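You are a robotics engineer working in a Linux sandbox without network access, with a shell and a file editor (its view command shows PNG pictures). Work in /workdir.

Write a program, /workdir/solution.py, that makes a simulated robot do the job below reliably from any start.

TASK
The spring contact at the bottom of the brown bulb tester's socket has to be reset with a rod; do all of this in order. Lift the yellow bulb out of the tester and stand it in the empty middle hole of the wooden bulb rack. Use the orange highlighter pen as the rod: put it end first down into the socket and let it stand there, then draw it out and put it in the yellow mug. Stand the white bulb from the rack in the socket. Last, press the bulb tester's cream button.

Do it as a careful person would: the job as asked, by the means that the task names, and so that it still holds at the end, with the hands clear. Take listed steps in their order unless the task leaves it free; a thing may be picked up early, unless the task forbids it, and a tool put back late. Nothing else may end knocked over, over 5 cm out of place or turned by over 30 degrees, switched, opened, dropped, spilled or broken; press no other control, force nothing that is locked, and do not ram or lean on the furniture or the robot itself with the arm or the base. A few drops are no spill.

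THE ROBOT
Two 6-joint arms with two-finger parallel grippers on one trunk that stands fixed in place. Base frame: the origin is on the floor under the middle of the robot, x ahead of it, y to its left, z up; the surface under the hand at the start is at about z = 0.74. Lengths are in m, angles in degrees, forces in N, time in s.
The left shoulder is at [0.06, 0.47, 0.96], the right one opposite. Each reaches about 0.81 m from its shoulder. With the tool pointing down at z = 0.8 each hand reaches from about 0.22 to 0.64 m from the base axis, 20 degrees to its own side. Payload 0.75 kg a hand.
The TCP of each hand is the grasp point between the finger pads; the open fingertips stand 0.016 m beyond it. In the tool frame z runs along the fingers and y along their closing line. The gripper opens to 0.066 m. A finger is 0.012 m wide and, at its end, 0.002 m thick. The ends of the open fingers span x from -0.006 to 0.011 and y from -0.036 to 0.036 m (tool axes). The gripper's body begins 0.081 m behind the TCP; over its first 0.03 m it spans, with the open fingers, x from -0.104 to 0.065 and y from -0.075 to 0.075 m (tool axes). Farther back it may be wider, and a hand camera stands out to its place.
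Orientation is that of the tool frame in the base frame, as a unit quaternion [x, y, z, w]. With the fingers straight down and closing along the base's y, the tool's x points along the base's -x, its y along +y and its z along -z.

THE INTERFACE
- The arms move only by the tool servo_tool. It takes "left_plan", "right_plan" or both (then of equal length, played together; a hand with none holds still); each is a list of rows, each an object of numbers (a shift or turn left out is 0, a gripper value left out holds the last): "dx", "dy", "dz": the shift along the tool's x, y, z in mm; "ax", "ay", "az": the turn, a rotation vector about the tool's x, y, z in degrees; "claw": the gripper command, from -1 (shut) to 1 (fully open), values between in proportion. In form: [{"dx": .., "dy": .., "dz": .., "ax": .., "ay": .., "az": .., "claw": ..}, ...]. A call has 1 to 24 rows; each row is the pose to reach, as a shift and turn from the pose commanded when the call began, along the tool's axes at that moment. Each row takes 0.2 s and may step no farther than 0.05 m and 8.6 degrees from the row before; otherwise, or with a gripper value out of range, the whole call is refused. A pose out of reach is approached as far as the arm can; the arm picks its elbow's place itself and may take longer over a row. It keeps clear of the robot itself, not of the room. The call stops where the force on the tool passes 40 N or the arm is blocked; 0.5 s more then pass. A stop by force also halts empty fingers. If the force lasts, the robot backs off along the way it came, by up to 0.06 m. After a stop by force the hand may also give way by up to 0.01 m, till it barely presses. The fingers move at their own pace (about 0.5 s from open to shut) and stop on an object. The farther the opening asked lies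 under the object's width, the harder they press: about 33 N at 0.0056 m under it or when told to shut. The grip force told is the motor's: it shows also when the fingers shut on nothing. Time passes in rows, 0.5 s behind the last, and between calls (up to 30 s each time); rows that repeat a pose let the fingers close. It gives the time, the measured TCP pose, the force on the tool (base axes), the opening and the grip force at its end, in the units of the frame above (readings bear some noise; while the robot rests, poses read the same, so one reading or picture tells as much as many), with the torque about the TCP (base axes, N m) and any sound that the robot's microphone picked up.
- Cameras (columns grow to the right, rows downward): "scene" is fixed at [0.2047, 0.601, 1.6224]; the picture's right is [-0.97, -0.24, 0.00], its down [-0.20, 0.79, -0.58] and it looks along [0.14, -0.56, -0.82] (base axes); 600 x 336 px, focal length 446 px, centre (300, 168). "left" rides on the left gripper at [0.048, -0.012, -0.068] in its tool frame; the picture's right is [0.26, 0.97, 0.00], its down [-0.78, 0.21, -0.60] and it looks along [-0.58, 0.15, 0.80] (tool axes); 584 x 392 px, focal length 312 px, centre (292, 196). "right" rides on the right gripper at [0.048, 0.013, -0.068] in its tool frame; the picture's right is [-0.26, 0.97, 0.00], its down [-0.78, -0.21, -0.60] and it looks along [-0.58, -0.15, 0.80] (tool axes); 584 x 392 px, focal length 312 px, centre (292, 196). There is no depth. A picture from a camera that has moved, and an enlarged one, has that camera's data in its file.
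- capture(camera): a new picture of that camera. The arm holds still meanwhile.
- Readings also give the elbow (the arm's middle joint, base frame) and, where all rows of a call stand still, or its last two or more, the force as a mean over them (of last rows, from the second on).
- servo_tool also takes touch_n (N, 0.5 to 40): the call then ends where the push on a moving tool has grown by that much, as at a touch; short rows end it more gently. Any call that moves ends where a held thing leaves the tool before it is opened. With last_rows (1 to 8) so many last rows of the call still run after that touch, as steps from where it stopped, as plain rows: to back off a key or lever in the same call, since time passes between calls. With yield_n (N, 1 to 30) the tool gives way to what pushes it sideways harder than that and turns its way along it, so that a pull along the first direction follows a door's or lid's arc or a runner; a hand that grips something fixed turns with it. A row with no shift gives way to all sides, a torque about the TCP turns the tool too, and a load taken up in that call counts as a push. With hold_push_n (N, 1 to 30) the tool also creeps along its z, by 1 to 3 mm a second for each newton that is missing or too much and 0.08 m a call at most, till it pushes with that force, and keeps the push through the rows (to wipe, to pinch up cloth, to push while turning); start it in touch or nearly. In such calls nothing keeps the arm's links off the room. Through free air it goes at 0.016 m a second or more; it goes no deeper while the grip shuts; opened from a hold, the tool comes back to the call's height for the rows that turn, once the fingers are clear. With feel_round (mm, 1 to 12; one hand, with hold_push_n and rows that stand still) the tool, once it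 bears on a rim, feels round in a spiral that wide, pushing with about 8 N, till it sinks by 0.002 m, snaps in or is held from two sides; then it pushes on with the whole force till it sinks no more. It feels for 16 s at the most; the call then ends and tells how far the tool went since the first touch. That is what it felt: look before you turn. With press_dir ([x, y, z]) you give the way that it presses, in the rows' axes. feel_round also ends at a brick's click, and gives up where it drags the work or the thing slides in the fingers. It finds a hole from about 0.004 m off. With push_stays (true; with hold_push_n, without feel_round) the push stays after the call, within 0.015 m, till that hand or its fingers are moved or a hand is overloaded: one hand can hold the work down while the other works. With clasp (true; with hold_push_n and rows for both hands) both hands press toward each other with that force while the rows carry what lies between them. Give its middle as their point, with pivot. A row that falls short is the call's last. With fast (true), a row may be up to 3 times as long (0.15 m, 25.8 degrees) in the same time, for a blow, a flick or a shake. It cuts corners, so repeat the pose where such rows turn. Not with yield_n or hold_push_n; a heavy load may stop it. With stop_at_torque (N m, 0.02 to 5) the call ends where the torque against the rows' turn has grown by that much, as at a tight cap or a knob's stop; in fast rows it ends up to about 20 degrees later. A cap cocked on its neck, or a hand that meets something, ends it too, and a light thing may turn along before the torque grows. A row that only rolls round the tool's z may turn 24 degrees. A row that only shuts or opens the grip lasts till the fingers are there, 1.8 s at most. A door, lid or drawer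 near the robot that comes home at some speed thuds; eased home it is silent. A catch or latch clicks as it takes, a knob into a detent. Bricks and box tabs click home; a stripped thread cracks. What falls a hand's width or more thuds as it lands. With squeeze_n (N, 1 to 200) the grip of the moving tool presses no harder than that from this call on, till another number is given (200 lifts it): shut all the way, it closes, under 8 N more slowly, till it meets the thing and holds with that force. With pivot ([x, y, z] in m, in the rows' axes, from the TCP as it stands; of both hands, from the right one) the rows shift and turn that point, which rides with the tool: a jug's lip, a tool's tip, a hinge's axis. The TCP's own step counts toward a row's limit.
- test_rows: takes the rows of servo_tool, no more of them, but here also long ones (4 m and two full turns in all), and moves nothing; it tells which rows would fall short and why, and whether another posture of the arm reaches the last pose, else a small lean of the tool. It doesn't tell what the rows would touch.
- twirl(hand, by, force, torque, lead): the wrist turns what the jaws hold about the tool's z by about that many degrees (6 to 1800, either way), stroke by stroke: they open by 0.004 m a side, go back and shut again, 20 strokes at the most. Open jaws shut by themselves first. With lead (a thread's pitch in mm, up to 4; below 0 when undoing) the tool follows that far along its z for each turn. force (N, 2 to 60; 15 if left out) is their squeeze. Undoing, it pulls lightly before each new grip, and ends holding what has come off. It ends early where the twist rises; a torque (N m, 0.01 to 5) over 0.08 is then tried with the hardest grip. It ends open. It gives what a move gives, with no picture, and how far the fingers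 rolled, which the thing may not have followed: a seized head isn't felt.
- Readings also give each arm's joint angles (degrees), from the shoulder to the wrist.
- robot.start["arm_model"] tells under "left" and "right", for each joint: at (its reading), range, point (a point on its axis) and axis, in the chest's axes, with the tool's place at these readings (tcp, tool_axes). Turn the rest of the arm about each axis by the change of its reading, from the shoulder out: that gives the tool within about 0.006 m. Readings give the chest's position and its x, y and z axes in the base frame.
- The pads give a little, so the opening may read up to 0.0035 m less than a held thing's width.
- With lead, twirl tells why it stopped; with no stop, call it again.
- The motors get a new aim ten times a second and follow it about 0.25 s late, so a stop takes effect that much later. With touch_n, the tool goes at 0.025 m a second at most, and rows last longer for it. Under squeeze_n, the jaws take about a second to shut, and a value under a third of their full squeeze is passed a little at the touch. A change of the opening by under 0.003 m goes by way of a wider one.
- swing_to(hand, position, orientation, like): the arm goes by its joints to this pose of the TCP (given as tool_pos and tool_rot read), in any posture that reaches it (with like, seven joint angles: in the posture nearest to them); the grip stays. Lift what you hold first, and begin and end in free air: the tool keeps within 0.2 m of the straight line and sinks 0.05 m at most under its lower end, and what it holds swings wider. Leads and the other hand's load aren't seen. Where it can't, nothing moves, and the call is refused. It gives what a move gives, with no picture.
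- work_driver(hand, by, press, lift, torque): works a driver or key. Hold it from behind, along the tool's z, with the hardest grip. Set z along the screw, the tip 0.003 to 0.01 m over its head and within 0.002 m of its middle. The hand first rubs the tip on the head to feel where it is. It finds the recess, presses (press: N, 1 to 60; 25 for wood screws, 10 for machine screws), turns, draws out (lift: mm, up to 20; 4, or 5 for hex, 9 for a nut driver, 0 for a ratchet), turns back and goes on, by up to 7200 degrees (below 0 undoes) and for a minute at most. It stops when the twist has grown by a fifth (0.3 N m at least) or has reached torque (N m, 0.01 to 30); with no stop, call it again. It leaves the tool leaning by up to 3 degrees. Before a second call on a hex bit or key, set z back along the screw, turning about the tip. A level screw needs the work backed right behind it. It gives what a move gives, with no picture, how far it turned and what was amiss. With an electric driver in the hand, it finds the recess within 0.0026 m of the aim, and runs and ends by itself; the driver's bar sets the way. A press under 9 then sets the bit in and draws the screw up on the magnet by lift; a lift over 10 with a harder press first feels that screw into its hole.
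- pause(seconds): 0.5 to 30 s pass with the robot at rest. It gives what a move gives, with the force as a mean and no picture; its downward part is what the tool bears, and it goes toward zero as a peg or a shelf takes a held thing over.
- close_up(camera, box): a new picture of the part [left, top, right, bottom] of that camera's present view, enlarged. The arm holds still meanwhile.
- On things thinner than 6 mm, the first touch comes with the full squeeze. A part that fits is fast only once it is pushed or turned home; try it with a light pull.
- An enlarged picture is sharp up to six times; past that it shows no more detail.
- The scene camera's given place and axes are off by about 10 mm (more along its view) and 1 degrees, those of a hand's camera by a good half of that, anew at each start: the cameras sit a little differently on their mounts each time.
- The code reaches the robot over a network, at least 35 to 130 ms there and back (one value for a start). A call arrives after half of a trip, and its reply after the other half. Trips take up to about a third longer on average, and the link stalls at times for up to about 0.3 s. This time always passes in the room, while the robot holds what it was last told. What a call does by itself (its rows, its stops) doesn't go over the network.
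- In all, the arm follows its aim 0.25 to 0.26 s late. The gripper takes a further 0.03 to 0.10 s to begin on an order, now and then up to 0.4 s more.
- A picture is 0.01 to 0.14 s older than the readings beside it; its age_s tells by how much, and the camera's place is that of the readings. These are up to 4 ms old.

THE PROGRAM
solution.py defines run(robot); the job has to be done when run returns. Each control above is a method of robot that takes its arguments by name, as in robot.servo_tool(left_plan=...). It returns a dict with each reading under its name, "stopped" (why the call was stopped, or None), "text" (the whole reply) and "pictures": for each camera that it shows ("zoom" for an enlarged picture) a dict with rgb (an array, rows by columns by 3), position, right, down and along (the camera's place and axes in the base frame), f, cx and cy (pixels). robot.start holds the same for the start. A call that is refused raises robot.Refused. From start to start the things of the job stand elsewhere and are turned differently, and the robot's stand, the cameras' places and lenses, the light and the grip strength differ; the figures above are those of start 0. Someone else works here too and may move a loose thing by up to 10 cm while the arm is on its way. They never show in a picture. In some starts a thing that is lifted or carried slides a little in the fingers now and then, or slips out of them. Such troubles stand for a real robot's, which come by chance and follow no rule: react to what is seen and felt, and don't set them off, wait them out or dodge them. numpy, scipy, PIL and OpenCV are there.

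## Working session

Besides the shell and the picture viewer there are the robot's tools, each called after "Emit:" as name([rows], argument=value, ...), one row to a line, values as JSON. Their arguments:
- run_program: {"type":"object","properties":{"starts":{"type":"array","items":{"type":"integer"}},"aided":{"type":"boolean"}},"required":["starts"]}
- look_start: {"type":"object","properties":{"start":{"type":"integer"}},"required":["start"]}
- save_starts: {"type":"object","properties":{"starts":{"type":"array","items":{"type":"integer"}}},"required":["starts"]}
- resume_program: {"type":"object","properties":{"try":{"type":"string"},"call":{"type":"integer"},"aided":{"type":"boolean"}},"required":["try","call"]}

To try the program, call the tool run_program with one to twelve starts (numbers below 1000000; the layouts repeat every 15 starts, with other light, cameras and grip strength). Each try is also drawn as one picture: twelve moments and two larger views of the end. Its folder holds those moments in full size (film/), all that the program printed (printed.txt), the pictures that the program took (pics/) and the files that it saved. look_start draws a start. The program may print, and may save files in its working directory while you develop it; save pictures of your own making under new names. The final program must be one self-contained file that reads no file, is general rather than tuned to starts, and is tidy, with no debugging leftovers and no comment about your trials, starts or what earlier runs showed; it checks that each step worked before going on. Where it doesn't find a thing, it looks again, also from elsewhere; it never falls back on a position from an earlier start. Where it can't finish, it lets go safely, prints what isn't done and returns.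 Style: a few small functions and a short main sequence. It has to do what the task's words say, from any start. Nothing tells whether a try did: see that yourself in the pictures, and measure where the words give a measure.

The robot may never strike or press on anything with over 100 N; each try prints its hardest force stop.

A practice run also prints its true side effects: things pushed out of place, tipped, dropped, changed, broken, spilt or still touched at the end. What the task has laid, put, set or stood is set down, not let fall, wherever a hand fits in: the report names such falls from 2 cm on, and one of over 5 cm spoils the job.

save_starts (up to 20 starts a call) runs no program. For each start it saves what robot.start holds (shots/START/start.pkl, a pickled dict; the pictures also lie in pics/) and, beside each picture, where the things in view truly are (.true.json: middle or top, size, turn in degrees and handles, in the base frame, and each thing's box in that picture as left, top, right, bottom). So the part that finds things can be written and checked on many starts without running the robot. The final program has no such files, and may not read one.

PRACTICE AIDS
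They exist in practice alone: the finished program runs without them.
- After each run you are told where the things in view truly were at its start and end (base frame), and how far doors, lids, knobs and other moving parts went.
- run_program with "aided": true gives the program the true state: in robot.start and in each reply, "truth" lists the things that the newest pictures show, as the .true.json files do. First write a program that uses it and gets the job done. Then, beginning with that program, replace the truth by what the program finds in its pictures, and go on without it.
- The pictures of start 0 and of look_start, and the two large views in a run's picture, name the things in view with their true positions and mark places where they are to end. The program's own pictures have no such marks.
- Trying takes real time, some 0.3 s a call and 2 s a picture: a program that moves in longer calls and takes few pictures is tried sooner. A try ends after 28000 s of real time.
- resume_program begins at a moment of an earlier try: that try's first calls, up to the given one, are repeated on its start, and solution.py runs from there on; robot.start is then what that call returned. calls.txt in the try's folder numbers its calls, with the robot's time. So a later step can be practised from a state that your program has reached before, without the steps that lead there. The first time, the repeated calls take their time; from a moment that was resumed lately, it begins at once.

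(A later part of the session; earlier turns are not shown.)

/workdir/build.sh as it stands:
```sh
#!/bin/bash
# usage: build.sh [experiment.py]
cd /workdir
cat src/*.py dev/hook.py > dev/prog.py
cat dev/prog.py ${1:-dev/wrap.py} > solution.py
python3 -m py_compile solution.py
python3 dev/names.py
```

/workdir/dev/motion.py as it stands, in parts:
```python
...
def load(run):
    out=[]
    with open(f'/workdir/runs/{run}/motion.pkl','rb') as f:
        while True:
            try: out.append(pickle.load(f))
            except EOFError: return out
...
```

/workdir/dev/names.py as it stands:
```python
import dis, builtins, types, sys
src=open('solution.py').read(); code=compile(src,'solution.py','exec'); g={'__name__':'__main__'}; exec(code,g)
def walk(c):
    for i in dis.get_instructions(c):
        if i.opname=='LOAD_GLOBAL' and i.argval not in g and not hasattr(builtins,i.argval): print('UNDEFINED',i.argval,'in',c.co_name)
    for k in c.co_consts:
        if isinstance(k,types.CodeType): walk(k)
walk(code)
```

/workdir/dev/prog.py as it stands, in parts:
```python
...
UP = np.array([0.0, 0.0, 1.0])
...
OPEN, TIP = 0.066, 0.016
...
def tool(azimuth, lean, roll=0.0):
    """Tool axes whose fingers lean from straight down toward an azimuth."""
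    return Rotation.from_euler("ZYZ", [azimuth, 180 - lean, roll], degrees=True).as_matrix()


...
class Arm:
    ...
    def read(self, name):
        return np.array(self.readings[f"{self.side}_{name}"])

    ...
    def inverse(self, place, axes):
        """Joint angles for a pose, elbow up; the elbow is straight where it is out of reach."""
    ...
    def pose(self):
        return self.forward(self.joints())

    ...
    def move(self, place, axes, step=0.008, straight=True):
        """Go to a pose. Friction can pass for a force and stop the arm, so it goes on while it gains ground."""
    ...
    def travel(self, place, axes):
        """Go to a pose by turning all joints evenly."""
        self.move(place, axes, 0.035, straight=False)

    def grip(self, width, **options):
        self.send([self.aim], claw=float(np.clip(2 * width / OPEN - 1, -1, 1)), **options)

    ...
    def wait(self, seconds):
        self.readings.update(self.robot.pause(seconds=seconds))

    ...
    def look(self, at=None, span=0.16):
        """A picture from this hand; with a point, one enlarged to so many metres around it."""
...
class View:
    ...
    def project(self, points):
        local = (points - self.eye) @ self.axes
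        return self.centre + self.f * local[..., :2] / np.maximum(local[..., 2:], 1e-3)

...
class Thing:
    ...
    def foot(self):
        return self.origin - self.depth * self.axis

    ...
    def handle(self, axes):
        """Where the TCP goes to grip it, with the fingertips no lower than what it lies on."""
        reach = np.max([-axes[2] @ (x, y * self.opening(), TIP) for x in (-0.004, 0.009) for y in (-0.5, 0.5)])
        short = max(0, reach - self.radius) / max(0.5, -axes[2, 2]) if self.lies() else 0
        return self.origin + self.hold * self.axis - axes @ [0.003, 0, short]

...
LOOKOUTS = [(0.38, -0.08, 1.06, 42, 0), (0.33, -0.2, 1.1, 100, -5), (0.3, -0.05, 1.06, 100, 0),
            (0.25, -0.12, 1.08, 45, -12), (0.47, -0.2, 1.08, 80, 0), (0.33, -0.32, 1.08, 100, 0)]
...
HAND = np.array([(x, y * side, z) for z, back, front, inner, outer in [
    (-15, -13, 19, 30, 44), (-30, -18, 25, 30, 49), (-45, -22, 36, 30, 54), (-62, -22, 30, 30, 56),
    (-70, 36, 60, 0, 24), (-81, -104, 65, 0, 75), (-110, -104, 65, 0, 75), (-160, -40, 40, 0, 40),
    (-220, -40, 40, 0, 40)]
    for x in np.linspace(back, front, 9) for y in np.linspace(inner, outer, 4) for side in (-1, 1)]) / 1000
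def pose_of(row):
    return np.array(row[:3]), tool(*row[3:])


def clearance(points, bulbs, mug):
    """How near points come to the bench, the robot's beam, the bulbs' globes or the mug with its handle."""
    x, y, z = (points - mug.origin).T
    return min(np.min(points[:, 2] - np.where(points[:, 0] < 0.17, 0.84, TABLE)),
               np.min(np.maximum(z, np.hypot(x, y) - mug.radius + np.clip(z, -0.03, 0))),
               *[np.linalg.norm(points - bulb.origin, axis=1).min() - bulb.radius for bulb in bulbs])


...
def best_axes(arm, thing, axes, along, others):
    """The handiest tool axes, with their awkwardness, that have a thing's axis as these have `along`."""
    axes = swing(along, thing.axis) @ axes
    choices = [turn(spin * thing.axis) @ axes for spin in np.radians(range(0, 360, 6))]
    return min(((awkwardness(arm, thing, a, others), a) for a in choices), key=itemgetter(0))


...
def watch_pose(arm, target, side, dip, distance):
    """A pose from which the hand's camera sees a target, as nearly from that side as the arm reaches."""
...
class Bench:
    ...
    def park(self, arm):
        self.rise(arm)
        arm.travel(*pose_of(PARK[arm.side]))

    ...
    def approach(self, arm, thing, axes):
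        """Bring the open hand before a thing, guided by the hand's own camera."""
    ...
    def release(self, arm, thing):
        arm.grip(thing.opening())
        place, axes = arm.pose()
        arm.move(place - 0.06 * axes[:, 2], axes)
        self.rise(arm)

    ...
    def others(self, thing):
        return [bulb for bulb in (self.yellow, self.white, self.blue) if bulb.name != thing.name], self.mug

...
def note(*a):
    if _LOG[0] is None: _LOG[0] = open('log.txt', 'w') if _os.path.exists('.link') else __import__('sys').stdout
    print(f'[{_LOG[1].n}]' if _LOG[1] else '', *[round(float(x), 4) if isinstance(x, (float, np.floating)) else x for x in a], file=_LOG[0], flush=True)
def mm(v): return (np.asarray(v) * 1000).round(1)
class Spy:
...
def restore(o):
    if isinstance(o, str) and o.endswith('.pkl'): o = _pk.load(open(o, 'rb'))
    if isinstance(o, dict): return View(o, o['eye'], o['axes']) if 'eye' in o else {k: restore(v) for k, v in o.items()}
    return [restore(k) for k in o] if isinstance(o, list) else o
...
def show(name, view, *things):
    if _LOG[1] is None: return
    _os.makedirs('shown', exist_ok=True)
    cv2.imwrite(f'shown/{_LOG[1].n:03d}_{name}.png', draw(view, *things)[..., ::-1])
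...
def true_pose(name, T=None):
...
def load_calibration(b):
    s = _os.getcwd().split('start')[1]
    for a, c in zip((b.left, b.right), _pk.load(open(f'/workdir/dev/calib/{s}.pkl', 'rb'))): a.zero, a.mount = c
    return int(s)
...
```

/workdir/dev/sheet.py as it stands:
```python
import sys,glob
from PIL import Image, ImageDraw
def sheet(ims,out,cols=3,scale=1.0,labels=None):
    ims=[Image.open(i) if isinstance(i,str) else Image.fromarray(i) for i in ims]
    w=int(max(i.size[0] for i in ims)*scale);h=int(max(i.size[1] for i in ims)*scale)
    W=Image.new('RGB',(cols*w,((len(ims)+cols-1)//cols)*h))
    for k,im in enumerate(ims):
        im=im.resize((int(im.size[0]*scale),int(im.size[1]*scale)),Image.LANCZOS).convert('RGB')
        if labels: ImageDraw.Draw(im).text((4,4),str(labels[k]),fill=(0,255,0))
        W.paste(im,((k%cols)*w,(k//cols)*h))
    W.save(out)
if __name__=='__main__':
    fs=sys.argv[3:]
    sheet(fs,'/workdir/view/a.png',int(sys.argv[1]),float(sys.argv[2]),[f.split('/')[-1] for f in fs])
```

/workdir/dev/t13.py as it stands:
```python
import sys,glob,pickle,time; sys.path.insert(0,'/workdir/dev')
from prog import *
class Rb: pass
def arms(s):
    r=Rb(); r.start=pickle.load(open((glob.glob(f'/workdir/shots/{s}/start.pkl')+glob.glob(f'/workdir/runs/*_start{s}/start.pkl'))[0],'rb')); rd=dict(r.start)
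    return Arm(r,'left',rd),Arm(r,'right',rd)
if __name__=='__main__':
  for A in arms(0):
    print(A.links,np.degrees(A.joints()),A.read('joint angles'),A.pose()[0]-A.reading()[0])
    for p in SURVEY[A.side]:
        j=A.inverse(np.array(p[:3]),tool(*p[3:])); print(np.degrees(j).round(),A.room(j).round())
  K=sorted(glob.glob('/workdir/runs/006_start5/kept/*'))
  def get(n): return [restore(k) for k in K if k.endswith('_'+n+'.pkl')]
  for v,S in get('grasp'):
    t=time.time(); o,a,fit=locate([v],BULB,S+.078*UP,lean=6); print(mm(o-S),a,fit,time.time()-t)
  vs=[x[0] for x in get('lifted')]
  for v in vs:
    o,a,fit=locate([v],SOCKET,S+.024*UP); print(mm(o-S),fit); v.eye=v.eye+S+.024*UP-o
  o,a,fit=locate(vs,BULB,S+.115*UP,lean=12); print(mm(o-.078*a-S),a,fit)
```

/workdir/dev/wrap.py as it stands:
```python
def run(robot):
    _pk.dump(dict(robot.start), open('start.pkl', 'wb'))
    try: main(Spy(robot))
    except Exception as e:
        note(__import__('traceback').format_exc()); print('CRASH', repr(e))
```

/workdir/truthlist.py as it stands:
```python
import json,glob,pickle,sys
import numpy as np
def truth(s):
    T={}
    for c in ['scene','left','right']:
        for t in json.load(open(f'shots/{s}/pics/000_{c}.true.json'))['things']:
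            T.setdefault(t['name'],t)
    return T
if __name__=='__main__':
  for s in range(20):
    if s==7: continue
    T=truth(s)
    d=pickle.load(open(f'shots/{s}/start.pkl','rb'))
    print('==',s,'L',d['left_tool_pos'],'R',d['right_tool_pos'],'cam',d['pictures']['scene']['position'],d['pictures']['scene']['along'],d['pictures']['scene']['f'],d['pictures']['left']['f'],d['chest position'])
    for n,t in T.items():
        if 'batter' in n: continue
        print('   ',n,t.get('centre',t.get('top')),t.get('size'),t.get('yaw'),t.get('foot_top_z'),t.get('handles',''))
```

View /workdir/view/a.png

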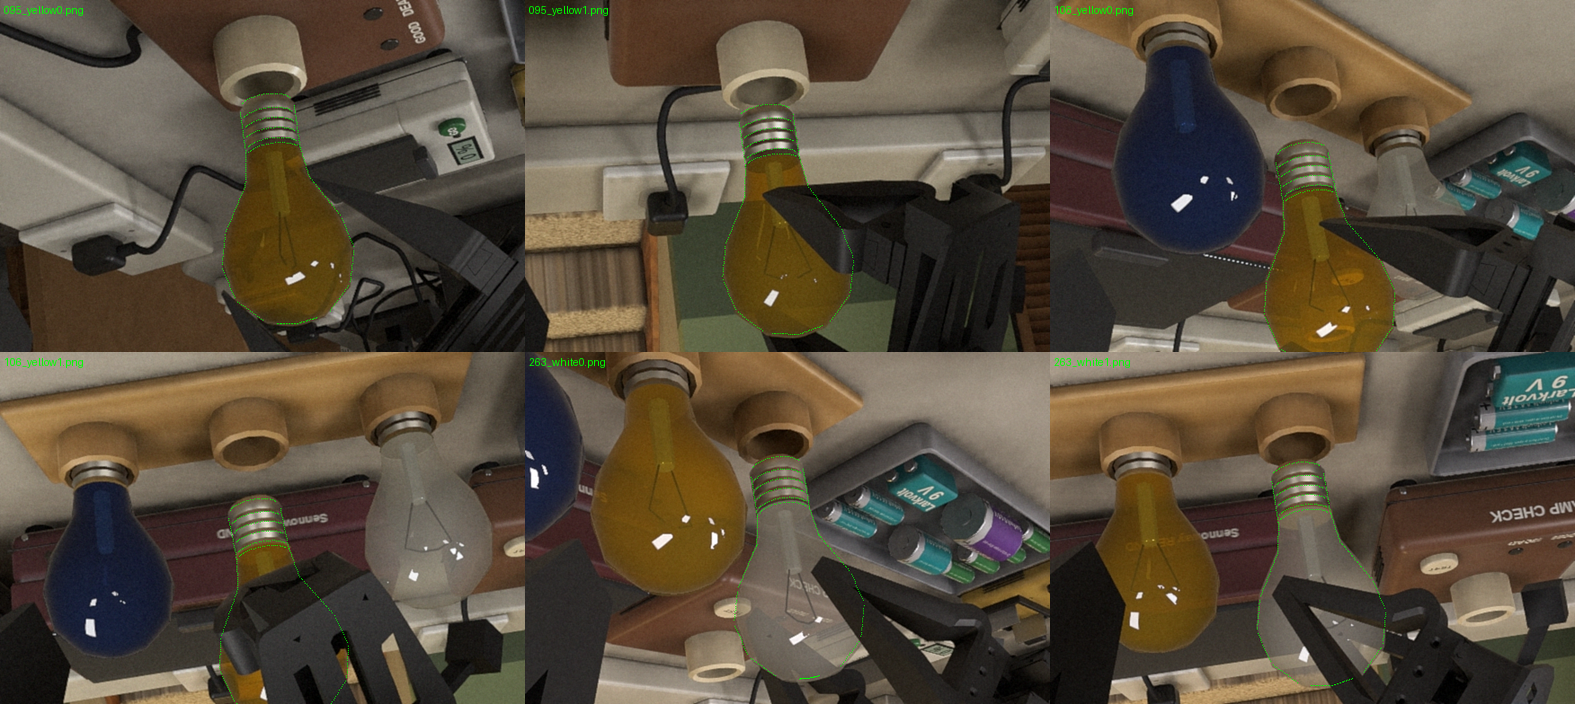

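```bash
cd /workdir && ./build.sh && cat > dev/t38.py <<'E'
from t13 import *
import os,prog; os.chdir('/workdir'); sys.path.insert(0,'/workdir')
from truthlist import truth
for s in (0,5):
    r=Rb(); r.start=pickle.load(open(f'/workdir/shots/{s}/start.pkl','rb')); b=Bench(r); T={**truth(0),**truth(s)}
    for t in (b.yellow, b.white, b.blue, b.pen, b.socket, b.cup, b.mug, b.button): t.origin, t.axis = true_pose(t.name,T)
    L=b.left; print(L.links,L.shoulder)
    seated=b.yellow.seated(b.cup); res=[]
    for roll in (0,15,30,45,60,-15,-30,135,150,165,180,195,210,225):
      row=[]
      for tilt in range(24,61,6):
        here,_=best_axes(L,b.yellow,tool(0,tilt,roll),UP,b.others(b.yellow))
        for az in range(-120,30,5):
            a=tool(az,tilt,roll); p=seated.handle(a)
            room=min(L.room(L.inverse(p+h*UP,a)) for h in (0,.05))
            gap=clearance(p+HAND@a.T,*b.others(b.yellow))
            if room>8 and here<8: row.append((round(gap*1000,1),tilt,az,round(room),round(here,1),round(np.degrees(np.arcsin(a[2,1]))),np.degrees(L.inverse(p,a)).round().astype(int).tolist()))
      row.sort(reverse=True)
      print(s,roll,*[[float(v) if not isinstance(v,list) else v for v in x] for x in row[:1]+[x for x in row if abs(x[2]-row[0][2])>40][:1]])
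E
cd dev && python3 t38.py
```

```text
[0.3058 0.3    0.1997] [0.0599 0.4701 0.96  ]
0 0 [-1.8, 48.0, -15.0, 9.0, 2.1, 0.0, [-58, 69, 41, 49, 42, -73]] [-5.3, 36.0, -70.0, 9.0, 4.2, 0.0, [-46, 69, 36, -21, 43, 35]]
0 15 [0.4, 36.0, -65.0, 10.0, 4.2, 9.0, [-47, 68, 39, -17, 40, 43]] [-4.7, 48.0, -15.0, 9.0, 2.1, 11.0, [-58, 69, 41, 49, 42, -58]]
0 30 [5.2, 36.0, -50.0, 12.0, 4.2, 17.0, [-50, 66, 41, 0, 36, 30]]
0 45 [12.5, 36.0, -40.0, 11.0, 4.2, 25.0, [-52, 67, 40, 11, 38, 26]] [-17.4, 48.0, -85.0, 9.0, 2.3, 32.0, [-41, 69, 42, -50, 42, 119]]
0 60 [20.1, 36.0, -30.0, 9.0, 4.2, 31.0, [-54, 69, 37, 21, 43, 25]] [-16.3, 36.0, -75.0, 8.0, 4.2, 31.0, [-45, 70, 35, -24, 46, 102]]
0 -15 [-1.1, 48.0, -15.0, 9.0, 2.1, -11.0, [-58, 69, 41, 49, 42, -88]] [-12.5, 42.0, -80.0, 9.0, 2.4, -10.0, [-43, 69, 38, -36, 43, 42]]
0 -30 [-4.2, 48.0, -15.0, 9.0, 2.2, -22.0, [-58, 69, 42, 50, 42, -103]] [-17.3, 48.0, -85.0, 8.0, 2.2, -22.0, [-41, 70, 40, -49, 43, 43]]
0 135 [-2.2, 48.0, -15.0, 9.0, 2.3, 32.0, [-59, 69, 42, 50, 42, 61]] [-18.2, 36.0, -60.0, 12.0, 3.7, 25.0, [-48, 66, 42, -12, 37, 155]]
0 150 [-4.3, 48.0, -15.0, 9.0, 2.2, 22.0, [-59, 69, 42, 50, 42, 76]] [-13.4, 42.0, -80.0, 10.0, 2.4, 20.0, [-43, 68, 41, -37, 42, -151]]
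0 165 [-1.1, 48.0, -15.0, 9.0, 2.1, 11.0, [-59, 69, 42, 50, 42, 91]] [-3.0, 36.0, -75.0, 9.0, 3.6, 9.0, [-45, 69, 36, -25, 45, -152]]
0 180 [5.3, 36.0, -75.0, 9.0, 4.1, 0.0, [-45, 69, 36, -25, 45, -137]] [-1.7, 48.0, -15.0, 9.0, 1.9, 0.0, [-59, 69, 43, 50, 42, 106]]
0 195 [10.9, 36.0, -70.0, 10.0, 3.6, -9.0, [-46, 68, 39, -21, 42, -128]] [-3.8, 36.0, -25.0, 9.0, 3.6, -9.0, [-55, 69, 37, 24, 45, 152]]
0 210 [14.2, 36.0, -55.0, 12.0, 3.5, -17.0, [-48, 66, 43, -7, 35, -139]]
0 225 [20.4, 36.0, -45.0, 12.0, 3.6, -25.0, [-51, 66, 43, 6, 35, -144]]
[0.3059 0.3    0.1997] [0.0601 0.4699 0.96  ]
5 0 [4.4, 60.0, 0.0, 11.0, 1.7, 0.0, [-60, 67, 53, 74, 52, -106]] [3.9, 30.0, -80.0, 13.0, 3.6, 0.0, [-41, 65, 42, -23, 51, 50]]
5 15 [6.9, 30.0, -65.0, 16.0, 3.6, 7.0, [-44, 62, 48, -15, 43, 45]] [2.3, 60.0, 0.0, 11.0, 1.8, 13.0, [-60, 67, 53, 74, 52, -91]]
5 30 [10.8, 30.0, -55.0, 17.0, 3.6, 14.0, [-46, 61, 50, -7, 40, 44]] [4.9, 30.0, -10.0, 12.0, 3.6, 14.0, [-53, 66, 39, 25, 54, -24]]
5 45 [16.6, 30.0, -40.0, 17.0, 3.6, 21.0, [-48, 61, 50, 7, 39, 33]] [7.3, 54.0, 5.0, 9.0, 2.0, 35.0, [-60, 69, 44, 61, 57, -52]]
5 60 [23.7, 30.0, -30.0, 16.0, 3.6, 26.0, [-50, 62, 48, 15, 42, 31]] [-12.4, 30.0, -75.0, 15.0, 3.6, 26.0, [-42, 63, 45, -21, 47, 104]]
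5 -15 [3.0, 30.0, -90.0, 9.0, 3.6, -7.0, [-40, 69, 34, -26, 59, 45]] [2.3, 60.0, 0.0, 11.0, 1.8, -13.0, [-60, 67, 53, 74, 51, -121]]
5 -30 [3.6, 60.0, 0.0, 11.0, 2.0, -26.0, [-60, 67, 54, 74, 51, -137]] [-5.4, 30.0, -90.0, 9.0, 3.6, -14.0, [-40, 69, 34, -26, 59, 30]]
5 135 [12.0, 42.0, 5.0, 8.0, 1.9, 28.0, [-58, 70, 38, 44, 59, 53]] [-6.6, 42.0, -100.0, 9.0, 1.9, 28.0, [-36, 69, 39, -44, 59, -142]]
5 150 [5.3, 30.0, -95.0, 8.0, 3.1, 14.0, [-39, 70, 33, -28, 62, -145]] [3.6, 60.0, 0.0, 11.0, 2.1, 26.0, [-61, 67, 53, 74, 52, 43]]
5 165 [14.5, 30.0, -95.0, 8.0, 3.2, 7.0, [-39, 70, 33, -28, 62, -130]] [2.3, 60.0, 0.0, 11.0, 1.9, 13.0, [-61, 67, 53, 74, 52, 58]]
5 180 [14.1, 30.0, -85.0, 12.0, 3.7, 0.0, [-40, 66, 41, -26, 54, -124]] [4.4, 60.0, 0.0, 11.0, 1.8, 0.0, [-61, 67, 54, 74, 52, 73]]
5 195 [16.6, 30.0, -70.0, 16.0, 3.1, -7.0, [-43, 62, 48, -19, 44, -127]] [2.3, 60.0, 0.0, 11.0, 1.9, -13.0, [-60, 67, 54, 74, 51, 88]]
5 210 [18.9, 30.0, -55.0, 18.0, 3.0, -14.0, [-45, 60, 52, -8, 39, -135]] [4.9, 30.0, -10.0, 12.0, 3.0, -14.0, [-53, 65, 42, 25, 53, 155]]
5 225 [24.7, 30.0, -45.0, 18.0, 3.2, -21.0, [-47, 60, 52, 2, 38, -138]] [11.0, 60.0, 0.0, 11.0, 2.3, -38.0, [-60, 67, 54, 75, 51, 118]]
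```

```bash
cd /workdir && cat > dev/e8.py <<'E'
def run(robot):
    robot = Spy(robot); b = Bench(robot); L, R = b.left, b.right; s = load_calibration(b)
    b.park(L); R.travel(*pose_of(LOOKOUTS[0])); R.look()
    for t in (b.yellow, b.white, b.blue, b.socket, b.cup, b.mug): t.origin, t.axis = true_pose(t.name)
    w = b.white; w.hole = w.home; w.home.origin = w.foot() + .016 * UP
    try:
        for az, tilt, roll in {1: [(-45, 36, 0), (-45, 36, 30), (-45, 36, 45)], 8: [(-45, 36, 60), (-60, 36, 195), (-50, 36, 215)]}[s]:
            axes = tool(az, tilt, roll)
            if not b.approach(L, w, axes): note('no approach'); continue
            out = []
            for depth in (-.006, 0, .006, .012, .018, .024):
                for _ in range(2): L.move(w.handle(axes) + depth * axes[:, 2], axes)
                miss = mm((w.origin - L.pose()[0]) @ axes).round().tolist()
                L.grip(0); L.wait(.5); out.append((miss, float(mm(L.read('grip_width')))))
                if depth in (0, .012):
                    for k, side in enumerate(b.cup.sides):
                        R.travel(*watch_pose(R, w.home.origin + .045 * UP, *side)); show(f'r{roll}d{depth}_{k}', R.look(w.origin - .02 * UP, .15))
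                L.grip(OPEN)
            print(tilt, roll, round(np.degrees(np.arcsin(axes[2, 1]))), *[f'{m[0]:.0f},{m[2]:.0f}:{x}' for m, x in out])
            b.release(L, w)
    except Exception as e: note(__import__('traceback').format_exc())
E
./build.sh dev/e8.py; ./lg 017_start106 141 158 xxx; ./lg 017_start104 170 215 xxx
```

```text
[141] find pen [0.306 -0.058 0.748]  [6.1 -2.2 0.] dz 1.2 0.49 None
[141] find pen [0.306 -0.058 0.748]  [5.9 -2.1 0.] dz 2.4 0.74 None
[141] GRIP pen 7.472 (90, 0, np.float64(4.6)) 0.342 [-63. 57. 69. -21. 41. 145.] [-19. 67. 60. -137. 46. 147.]
[142] width 0.042
[148] spot pen 1 [1.4 -0.6 0.3] 0.6 0.7
[151] spot pen 1 [0.5 0.2 0.1] 0.2 0.73
[152] take miss [1. -1.3 -1.1] [-0.7 0.3 -0.1]
[153] width 0.015
[154] carry [0.3 1. 0.]
[154] PUT 2.827
[157] width 0.0
[157] STOPPED stopped in row 22 (left hand): the held thing left the tool; the commanded pose is now the measured one
[174] find pen [0.303 -0.021 0.748]  [-0.2 -0.8 0.] dz -23.3 0.45 None
[174] find pen [0.307 -0.024 0.748]  [3.3 -3.7 0.] dz 1.8 0.67 None
[174] GRIP pen 22.502 (90, 0, np.float64(19.8)) 0.157 [-62. 56. 69. -11. 52. 170.] [-20. 65. 63. -139. 46. 149.]
[174] RELAY right 1.649 0 [-0.162 -0.051 -0.985]
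[180] spot pen 1 [-1. 1.5 -0.2] 2.0 0.64
[183] spot pen 1 [0.8 -0.8 0.7] 0.8 0.65
[184] take miss [-0.4 -0.8 0.1] [7.3 10. 0.3]
[186] carry [-0.6 -1.2 -2.2]
[191] carry [0.2 1.5 3.1]
[201] find pen [0.333 -0.016 0.748]  [3.5 -4.3 0.] dz 1.7 0.42 None
[201] find pen [0.332 -0.011 0.748]  [1.7 0.3 0.] dz -22.9 0.3 None
[201] GRIP pen 9.777 (84, 0, np.float64(7.3)) 0.434 [-50. 59. 67. -31. 58. -152.] [-20. 63. 64. -133. 40. 144.]
[202] width 0.040
```

Emit:
run_program(starts=[1,8], aided=true)

```text
start 1: the program ran to its end; ended at 278 s after 174 calls; force stops 0; side effects: none; picture: runs/019_start1/film.png
truly, at the start (base frame, m): yellow light bulb middle [0.68, 0.15, 0.849], turned -90.0 degrees; bulb rack middle cup top [0.5, -0.05, 0.75], turned -90.0 degrees; highlighter middle [0.299, -0.061, 0.748], turned 165.0 degrees; bulb tester socket top [0.68, 0.15, 0.795], turned -90.0 degrees; mug middle [0.284, 0.157, 0.787], turned 98.0 degrees; white light bulb middle [0.5, 0.025, 0.804], turned -90.0 degrees; bulb tester test button middle [0.62, 0.11, 0.793], slid to -0.0 (shut 0.0, open 0.003); blue light bulb middle [0.5, -0.125, 0.804], turned -90.0 degrees; D battery middle [0.485, 0.225, 0.759], turned -90.0 degrees; teal nine volt battery middle [0.485, 0.145, 0.752], turned -90.0 degrees; rechargeable AA battery middle [0.475, 0.295, 0.751], turned -90.0 degrees; battery tray middle [0.51, 0.215, 0.75], turned -90.0 degrees; AA battery middle [0.52, 0.145, 0.751], turned -90.0 degrees; C battery middle [0.535, 0.225, 0.756], turned -90.0 degrees; rechargeable AA battery middle [0.498, 0.295, 0.751], turned -90.0 degrees; AA battery middle [0.542, 0.145, 0.751], turned -90.0 degrees
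truly, at the end (base frame, m): yellow light bulb middle [0.68, 0.15, 0.849], turned -90.0 degrees; bulb rack middle cup top [0.502, -0.05, 0.75], turned -91.0 degrees; highlighter middle [0.299, -0.061, 0.748], turned 165.0 degrees; bulb tester socket top [0.68, 0.15, 0.795], turned -90.0 degrees; mug middle [0.284, 0.157, 0.787], turned 98.0 degrees; white light bulb middle [0.503, 0.025, 0.804], turned -90.0 degrees; bulb tester test button middle [0.62, 0.11, 0.793], slid to -0.0 (shut 0.0, open 0.003); blue light bulb middle [0.501, -0.125, 0.804], turned -91.0 degrees; teal nine volt battery middle [0.485, 0.145, 0.752], turned -90.0 degrees; bulb rack middle [0.502, -0.05, 0.753], turned -91.0 degrees; AA battery middle [0.52, 0.145, 0.751], turned -90.0 degrees; AA battery middle [0.542, 0.145, 0.751], turned -90.0 degrees; tape rewinder lid middle [0.654, -0.09, 0.811], turned to -0.0 degrees (shut 0.0, open 100.0); D battery middle [0.485, 0.225, 0.759], turned -90.0 degrees; bulb tester middle [0.66, 0.15, 0.778], turned -90.0 degrees; C battery middle [0.535, 0.225, 0.756], turned -90.0 degrees
truly, parts that move: bulb tester test button slides from 0 (shut) to 3 (open) mm: -0 at the start, -0 to -0 on the way, -0 at the end; battery tester test button slides from 0 (shut) to 3 (open) mm: -0 at the start, -0 to -0 on the way, -0 at the end; battery tester plus contact slides from 0 (shut) to 1 (open) mm: -0 at the start, -0 to -0 on the way, -0 at the end; battery tester sliding contact slides from 0 (shut) to 20 (open) mm: 0 at the start, 0 to 0 on the way, 0 at the end; tape rewinder lid turns from 0 (shut) to 100 (open) degrees: -0 at the start, -0 to -0 on the way, -0 at the end
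36 0 0 4,6:57.8 2,-1:57.0 4,-6:55.0 3,-12:53.8 3,-18:52.0 3,-24:50.1
36 30 17 4,5:58.2 4,-0:57.6 3,-6:56.3 4,-12:54.2 3,-18:53.0 3,-24:51.5
36 45 25 4,6:59.7 5,1:58.9 4,-6:57.3 2,-12:56.0 3,-18:54.9 3,-24:52.8

start 8: the program ran to its end; ended at 281 s after 176 calls; force stops 0; side effects: none; picture: runs/019_start8/film.png
truly, at the start (base frame, m): yellow light bulb middle [0.68, 0.15, 0.849], turned -90.0 degrees; bulb rack middle cup top [0.5, -0.05, 0.75], turned -90.0 degrees; highlighter middle [0.227, 0.054, 0.748], turned -72.0 degrees; bulb tester socket top [0.68, 0.15, 0.795], turned -90.0 degrees; mug middle [0.336, 0.215, 0.787], turned 40.0 degrees; white light bulb middle [0.5, 0.025, 0.804], turned -90.0 degrees; bulb tester test button middle [0.62, 0.11, 0.793], slid to -0.0 (shut 0.0, open 0.003); blue light bulb middle [0.5, -0.125, 0.804], turned -90.0 degrees; bulb rack middle [0.5, -0.05, 0.753], turned -90.0 degrees; tape rewinder lid middle [0.654, -0.09, 0.811], turned to -0.0 degrees (shut 0.0, open 100.0); teal nine volt battery middle [0.485, 0.145, 0.752], turned -90.0 degrees; tape rewinder middle [0.655, -0.09, 0.774], turned -90.0 degrees; AA battery middle [0.52, 0.145, 0.751], turned -90.0 degrees; AA battery middle [0.542, 0.145, 0.751], turned -90.0 degrees; video tape middle [0.505, -0.395, 0.777], turned -93.0 degrees; D battery middle [0.485, 0.225, 0.759], turned -90.0 degrees
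truly, at the end (base frame, m): yellow light bulb middle [0.68, 0.15, 0.849], turned -90.0 degrees; bulb rack middle cup top [0.504, -0.053, 0.75], turned -92.0 degrees; highlighter middle [0.227, 0.054, 0.748], turned -72.0 degrees; bulb tester socket top [0.68, 0.15, 0.795], turned -90.0 degrees; mug middle [0.336, 0.215, 0.787], turned 40.0 degrees; white light bulb middle [0.507, 0.022, 0.804], turned -89.0 degrees; bulb tester test button middle [0.62, 0.11, 0.793], slid to -0.0 (shut 0.0, open 0.003); blue light bulb middle [0.502, -0.128, 0.804], turned -93.0 degrees; teal nine volt battery middle [0.485, 0.145, 0.752], turned -90.0 degrees; AA battery middle [0.52, 0.145, 0.751], turned -90.0 degrees; bulb rack middle [0.504, -0.053, 0.753], turned -92.0 degrees; AA battery middle [0.542, 0.145, 0.751], turned -90.0 degrees; tape rewinder lid middle [0.654, -0.09, 0.811], turned to -0.0 degrees (shut 0.0, open 100.0); D battery middle [0.485, 0.225, 0.759], turned -90.0 degrees; C battery middle [0.535, 0.225, 0.756], turned -90.0 degrees; bulb tester middle [0.66, 0.15, 0.778], turned -90.0 degrees
truly, parts that move: bulb tester test button slides from 0 (shut) to 3 (open) mm: -0 at the start, -0 to -0 on the way, -0 at the end; tape rewinder lid turns from 0 (shut) to 100 (open) degrees: -0 at the start, -0 to -0 on the way, -0 at the end; battery tester test button slides from 0 (shut) to 3 (open) mm: -0 at the start, -0 to -0 on the way, -0 at the end; battery tester plus contact slides from 0 (shut) to 1 (open) mm: -0 at the start, -0 to -0 on the way, -0 at the end; battery tester sliding contact slides from 0 (shut) to 20 (open) mm: 0 at the start, 0 to 0 on the way, 0 at the end; smoke alarm battery door turns from 0 (shut) to 100 (open) degrees: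 -0 at the start, -0 to -0 on the way, -0 at the end
36 60 31 3,7:60.0 5,-0:59.8 3,-5:59.8 3,-12:58.0 2,-18:56.9 3,-24:54.9
36 195 -9 3,6:57.6 4,-2:55.9 3,-7:54.1 4,-12:53.2 2,-17:52.0 1,-24:50.4
36 215 -20 2,6:58.2 2,0:57.9 5,-6:56.4 5,-13:53.9 3,-18:53.1 1,-24:52.0
```

```bash
cd /workdir && python3 dev/sheet.py 4 0.7 runs/019_start1/shown/*_r0d0.012_*.png runs/019_start1/shown/*_r30d0.012_*.png runs/019_start8/shown/*_r195d0_*.png runs/019_start8/shown/*_r215d0.012_*.png $(ls runs/019_start8/shown/*white0.png | tail -4); grep -h spot runs/019_start*/log.txt
```

```text
[9]   spot white bulb 1 [5.8 5.3 0.5] 0.9 0.58
[12]   spot white bulb 1 [0.  0.  0.1] 0.7 0.56
[66]   spot white bulb 1 [1.4 1.1 0.2] 2.2 0.5
[69]   spot white bulb 1 [ 0.3 -0.4 -0.1] 2.7 0.52
[123]   spot white bulb 1 [-0.5  0.5  0. ] 2.0 0.54
[126]   spot white bulb 1 [ 0.4  0.1 -0.1] 0.7 0.53
[9]   spot white bulb 1 [3.8 5.2 0.3] 0.6 0.5
[12]   spot white bulb 1 [-0.4  0.3 -0.2] 0.2 0.5
[68]   spot white bulb 1 [ 4.9 -1.5 -0.5] 0.9 0.69
[71]   spot white bulb 1 [-0.  -0.  -0.1] 0.0 0.58
[125]   spot white bulb 1 [ 0.5 -0.6  0.5] 0.2 0.58
[128]   spot white bulb 1 [-0.4 -0.5  1. ] 0.5 0.59
```

View /workdir/view/a.png

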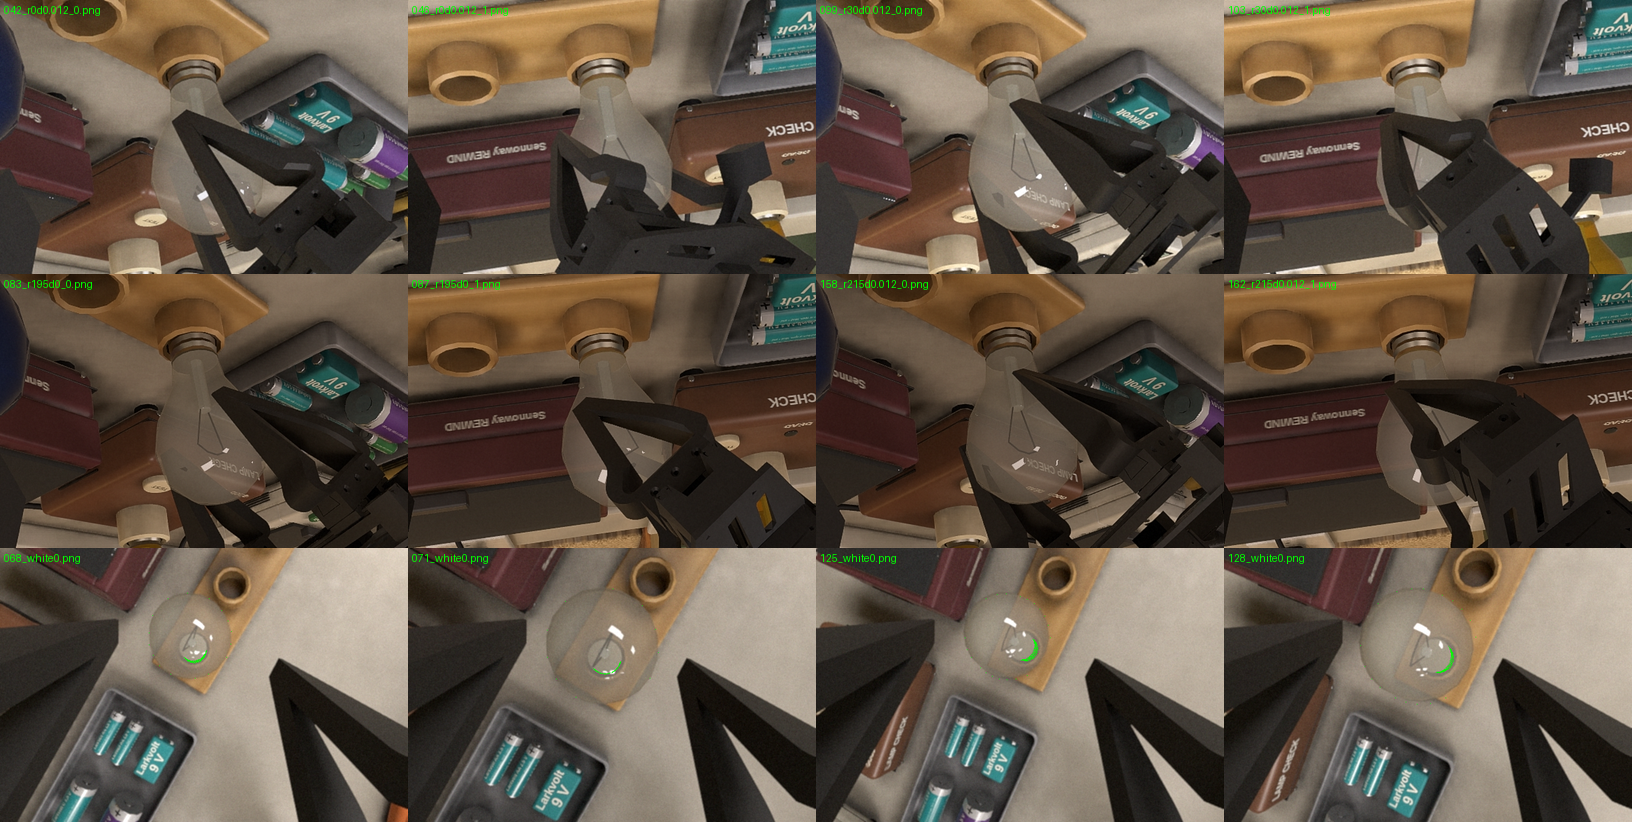

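```bash
cd /workdir && ./lg 017_start107 96 140 "spot rack"; ./lg 017_start104 98 165 "spot "; ls runs/017_start107/shown | tail -12 | tr '\n' ' '; python3 dev/sheet.py 3 0.9 $(ls runs/017_start107/shown/*yellow[01].png | tail -6)
```

```text
[98] carry [0.4 0.4 0.]
[105] spot yellow bulb 2 [5.3 -1.9 -0.4] 1.3 0.5
[105] watch [3.9 -1.7 27.7] 1.195 true None [0.8 -1.1 0.5]
[106] carry [-0.2 -0.3 0.4]
[113] spot yellow bulb 2 [-0.2 0.5 0.5] 0.3 0.5
[113] watch [-0. 0. 6.9] 0.335 true None [2.7 -3.5 -1.5]
[114] carry [-0.4 0.6 -0.2]
[115] carry [-0.2 -0.1 2.4]
[122] spot yellow bulb 2 [-4. 0.1 2.7] 3.9 0.4
[122] watch [1.1 0.7 -10.7] 3.856 true None [0.9 -1.3 -0.8]
[123] width 0.065
[132] spot yellow bulb 2 [-4.5 0.7 6.3] 3.2 0.46
[132] watch [-0.1 0.6 -9.6] 3.245 true None [0.2 -0.6 -1.9]
[132] RESTS yellow bulb rack's middle hole False
[138] find yellow bulb [0.476 -0.054 0.873]  [-6.3 -1.9 0.] dz -33.2 0.32 None
[104] watch [2.7 -5. 26.1] 4.188 true None [3.9 -4. -0.4]
[105] carry [2. -1.6 2.2]
[106] carry [-2.1 -0.1 -1.8]
[107] carry [-0.1 -0.2 -0.2]
[114] watch [-0.1 -0.7 4.7] 0.448 true None [1.4 -3.1 -0.7]
[115] carry [1.2 -0.9 5.5]
[122] watch [0.5 -1.9 -5.7] 1.594 true None [-3.7 6.5 0.1]
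[123] carry [2.3 -3.3 10.5]
[130] watch [2.1 -2.5 -1.6] 2.110 true None [-2.7 3.2 2.8]
[131] carry [-0.4 0.5 -2.8]
[132] carry [1.6 -1.8 6.2]
[139] watch [1.2 -2.2 -1.4] 0.285 true None [-6. 9.4 1.4]
[140] carry [1.3 0.1 -6.7]
[141] carry [0.3 -1.6 -2.]
[142] carry [0.5 0.9 -2.9]
[143] carry [1.3 1.2 -2.2]
[144] carry [-0.8 0.3 0.4]
[145] carry [-0.5 -0.8 0.3]
[152] watch [-0.7 -1.2 -14.8] 2.362 true None [0.8 -0.8 -1.1]
[153] width 0.066
[162] watch [-0. 0.2 -15.7] 0.582 true None [0.4 -0.2 -1.2]
[162] RESTS yellow bulb rack's middle hole True
118_rack0.png 122_rack0.png 122_yellow0.png 122_yellow1.png 128_rack0.png 132_rack0.png 132_yellow0.png 132_yellow1.png 138_find_yellow_28.png 146_find_yellow_29.png 151_find_yellow_30.png 156_find_yellow_31.png 
```

View /workdir/view/a.png

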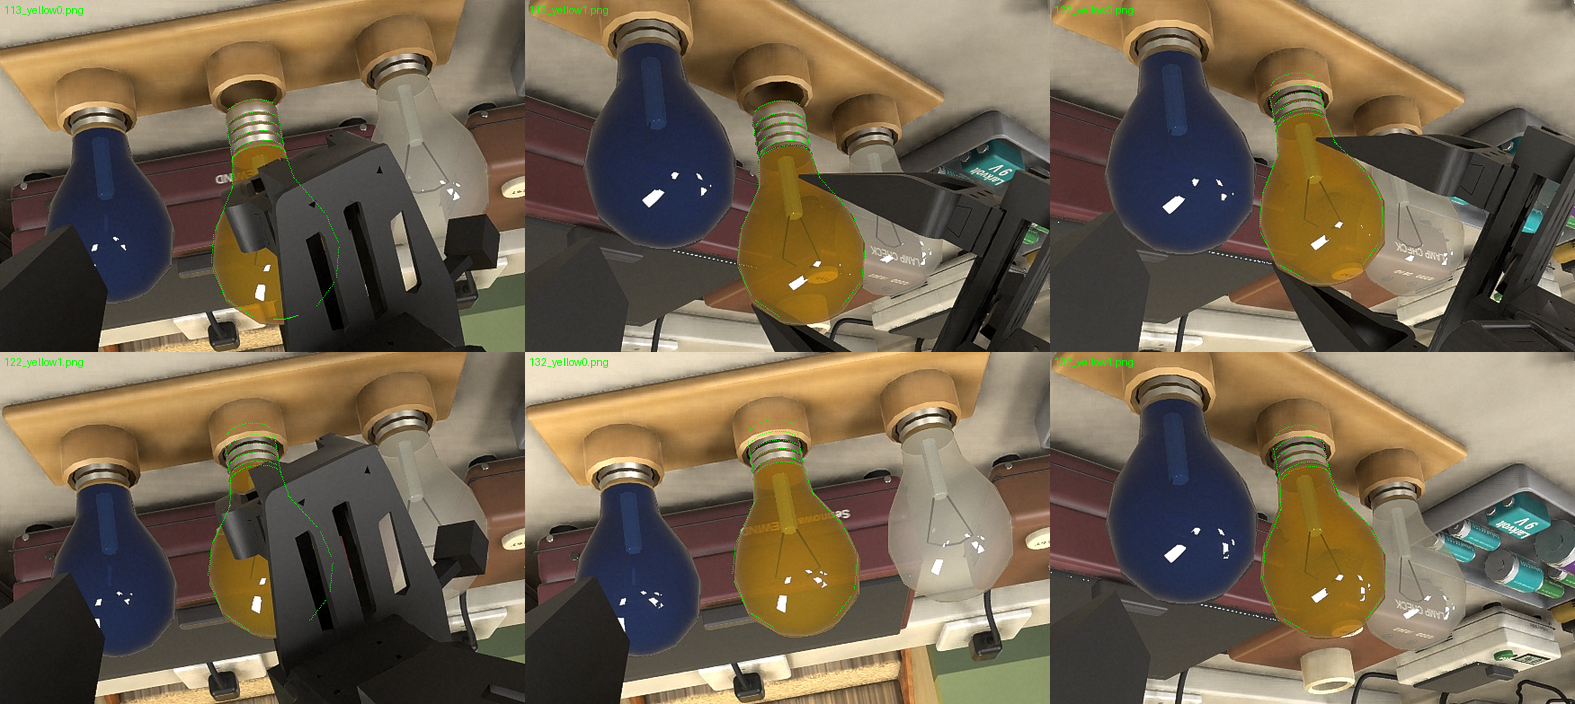

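```bash
cd /workdir && cat > dev/crop.py <<'E'
# crop.py RUN pattern... : enlarged crops round the found thing's foot
from t13 import *
from sheet import sheet
ims=[];lab=[]
for n in sys.argv[2:]:
  for k in sorted(glob.glob(f'/workdir/runs/{sys.argv[1]}/kept/{n}*')):
    d=restore(k)
    if len(d['views'])<2 or 'find' in k: continue
    o,a,fit=d['got']; depth=.078 if 'bulb' in d['name'] else .061
    for v in sorted(d['views'],key=lambda v:v.eye[1]):
        c=v.project(o-(depth-.008)*a); ims.append(cv2.resize(cv2.getRectSubPix(v.rgb,(130,130),tuple(c))[::-1,::-1],None,fx=2.5,fy=2.5,interpolation=cv2.INTER_CUBIC)); lab.append(n)
sheet(ims[::2]+ims[1::2],'/workdir/view/a.png',len(ims)//2,1,lab[::2]+lab[1::2])
E
cd dev && python3 crop.py 017_start104 114 122 130 139 152
```

```text
(no output)
```

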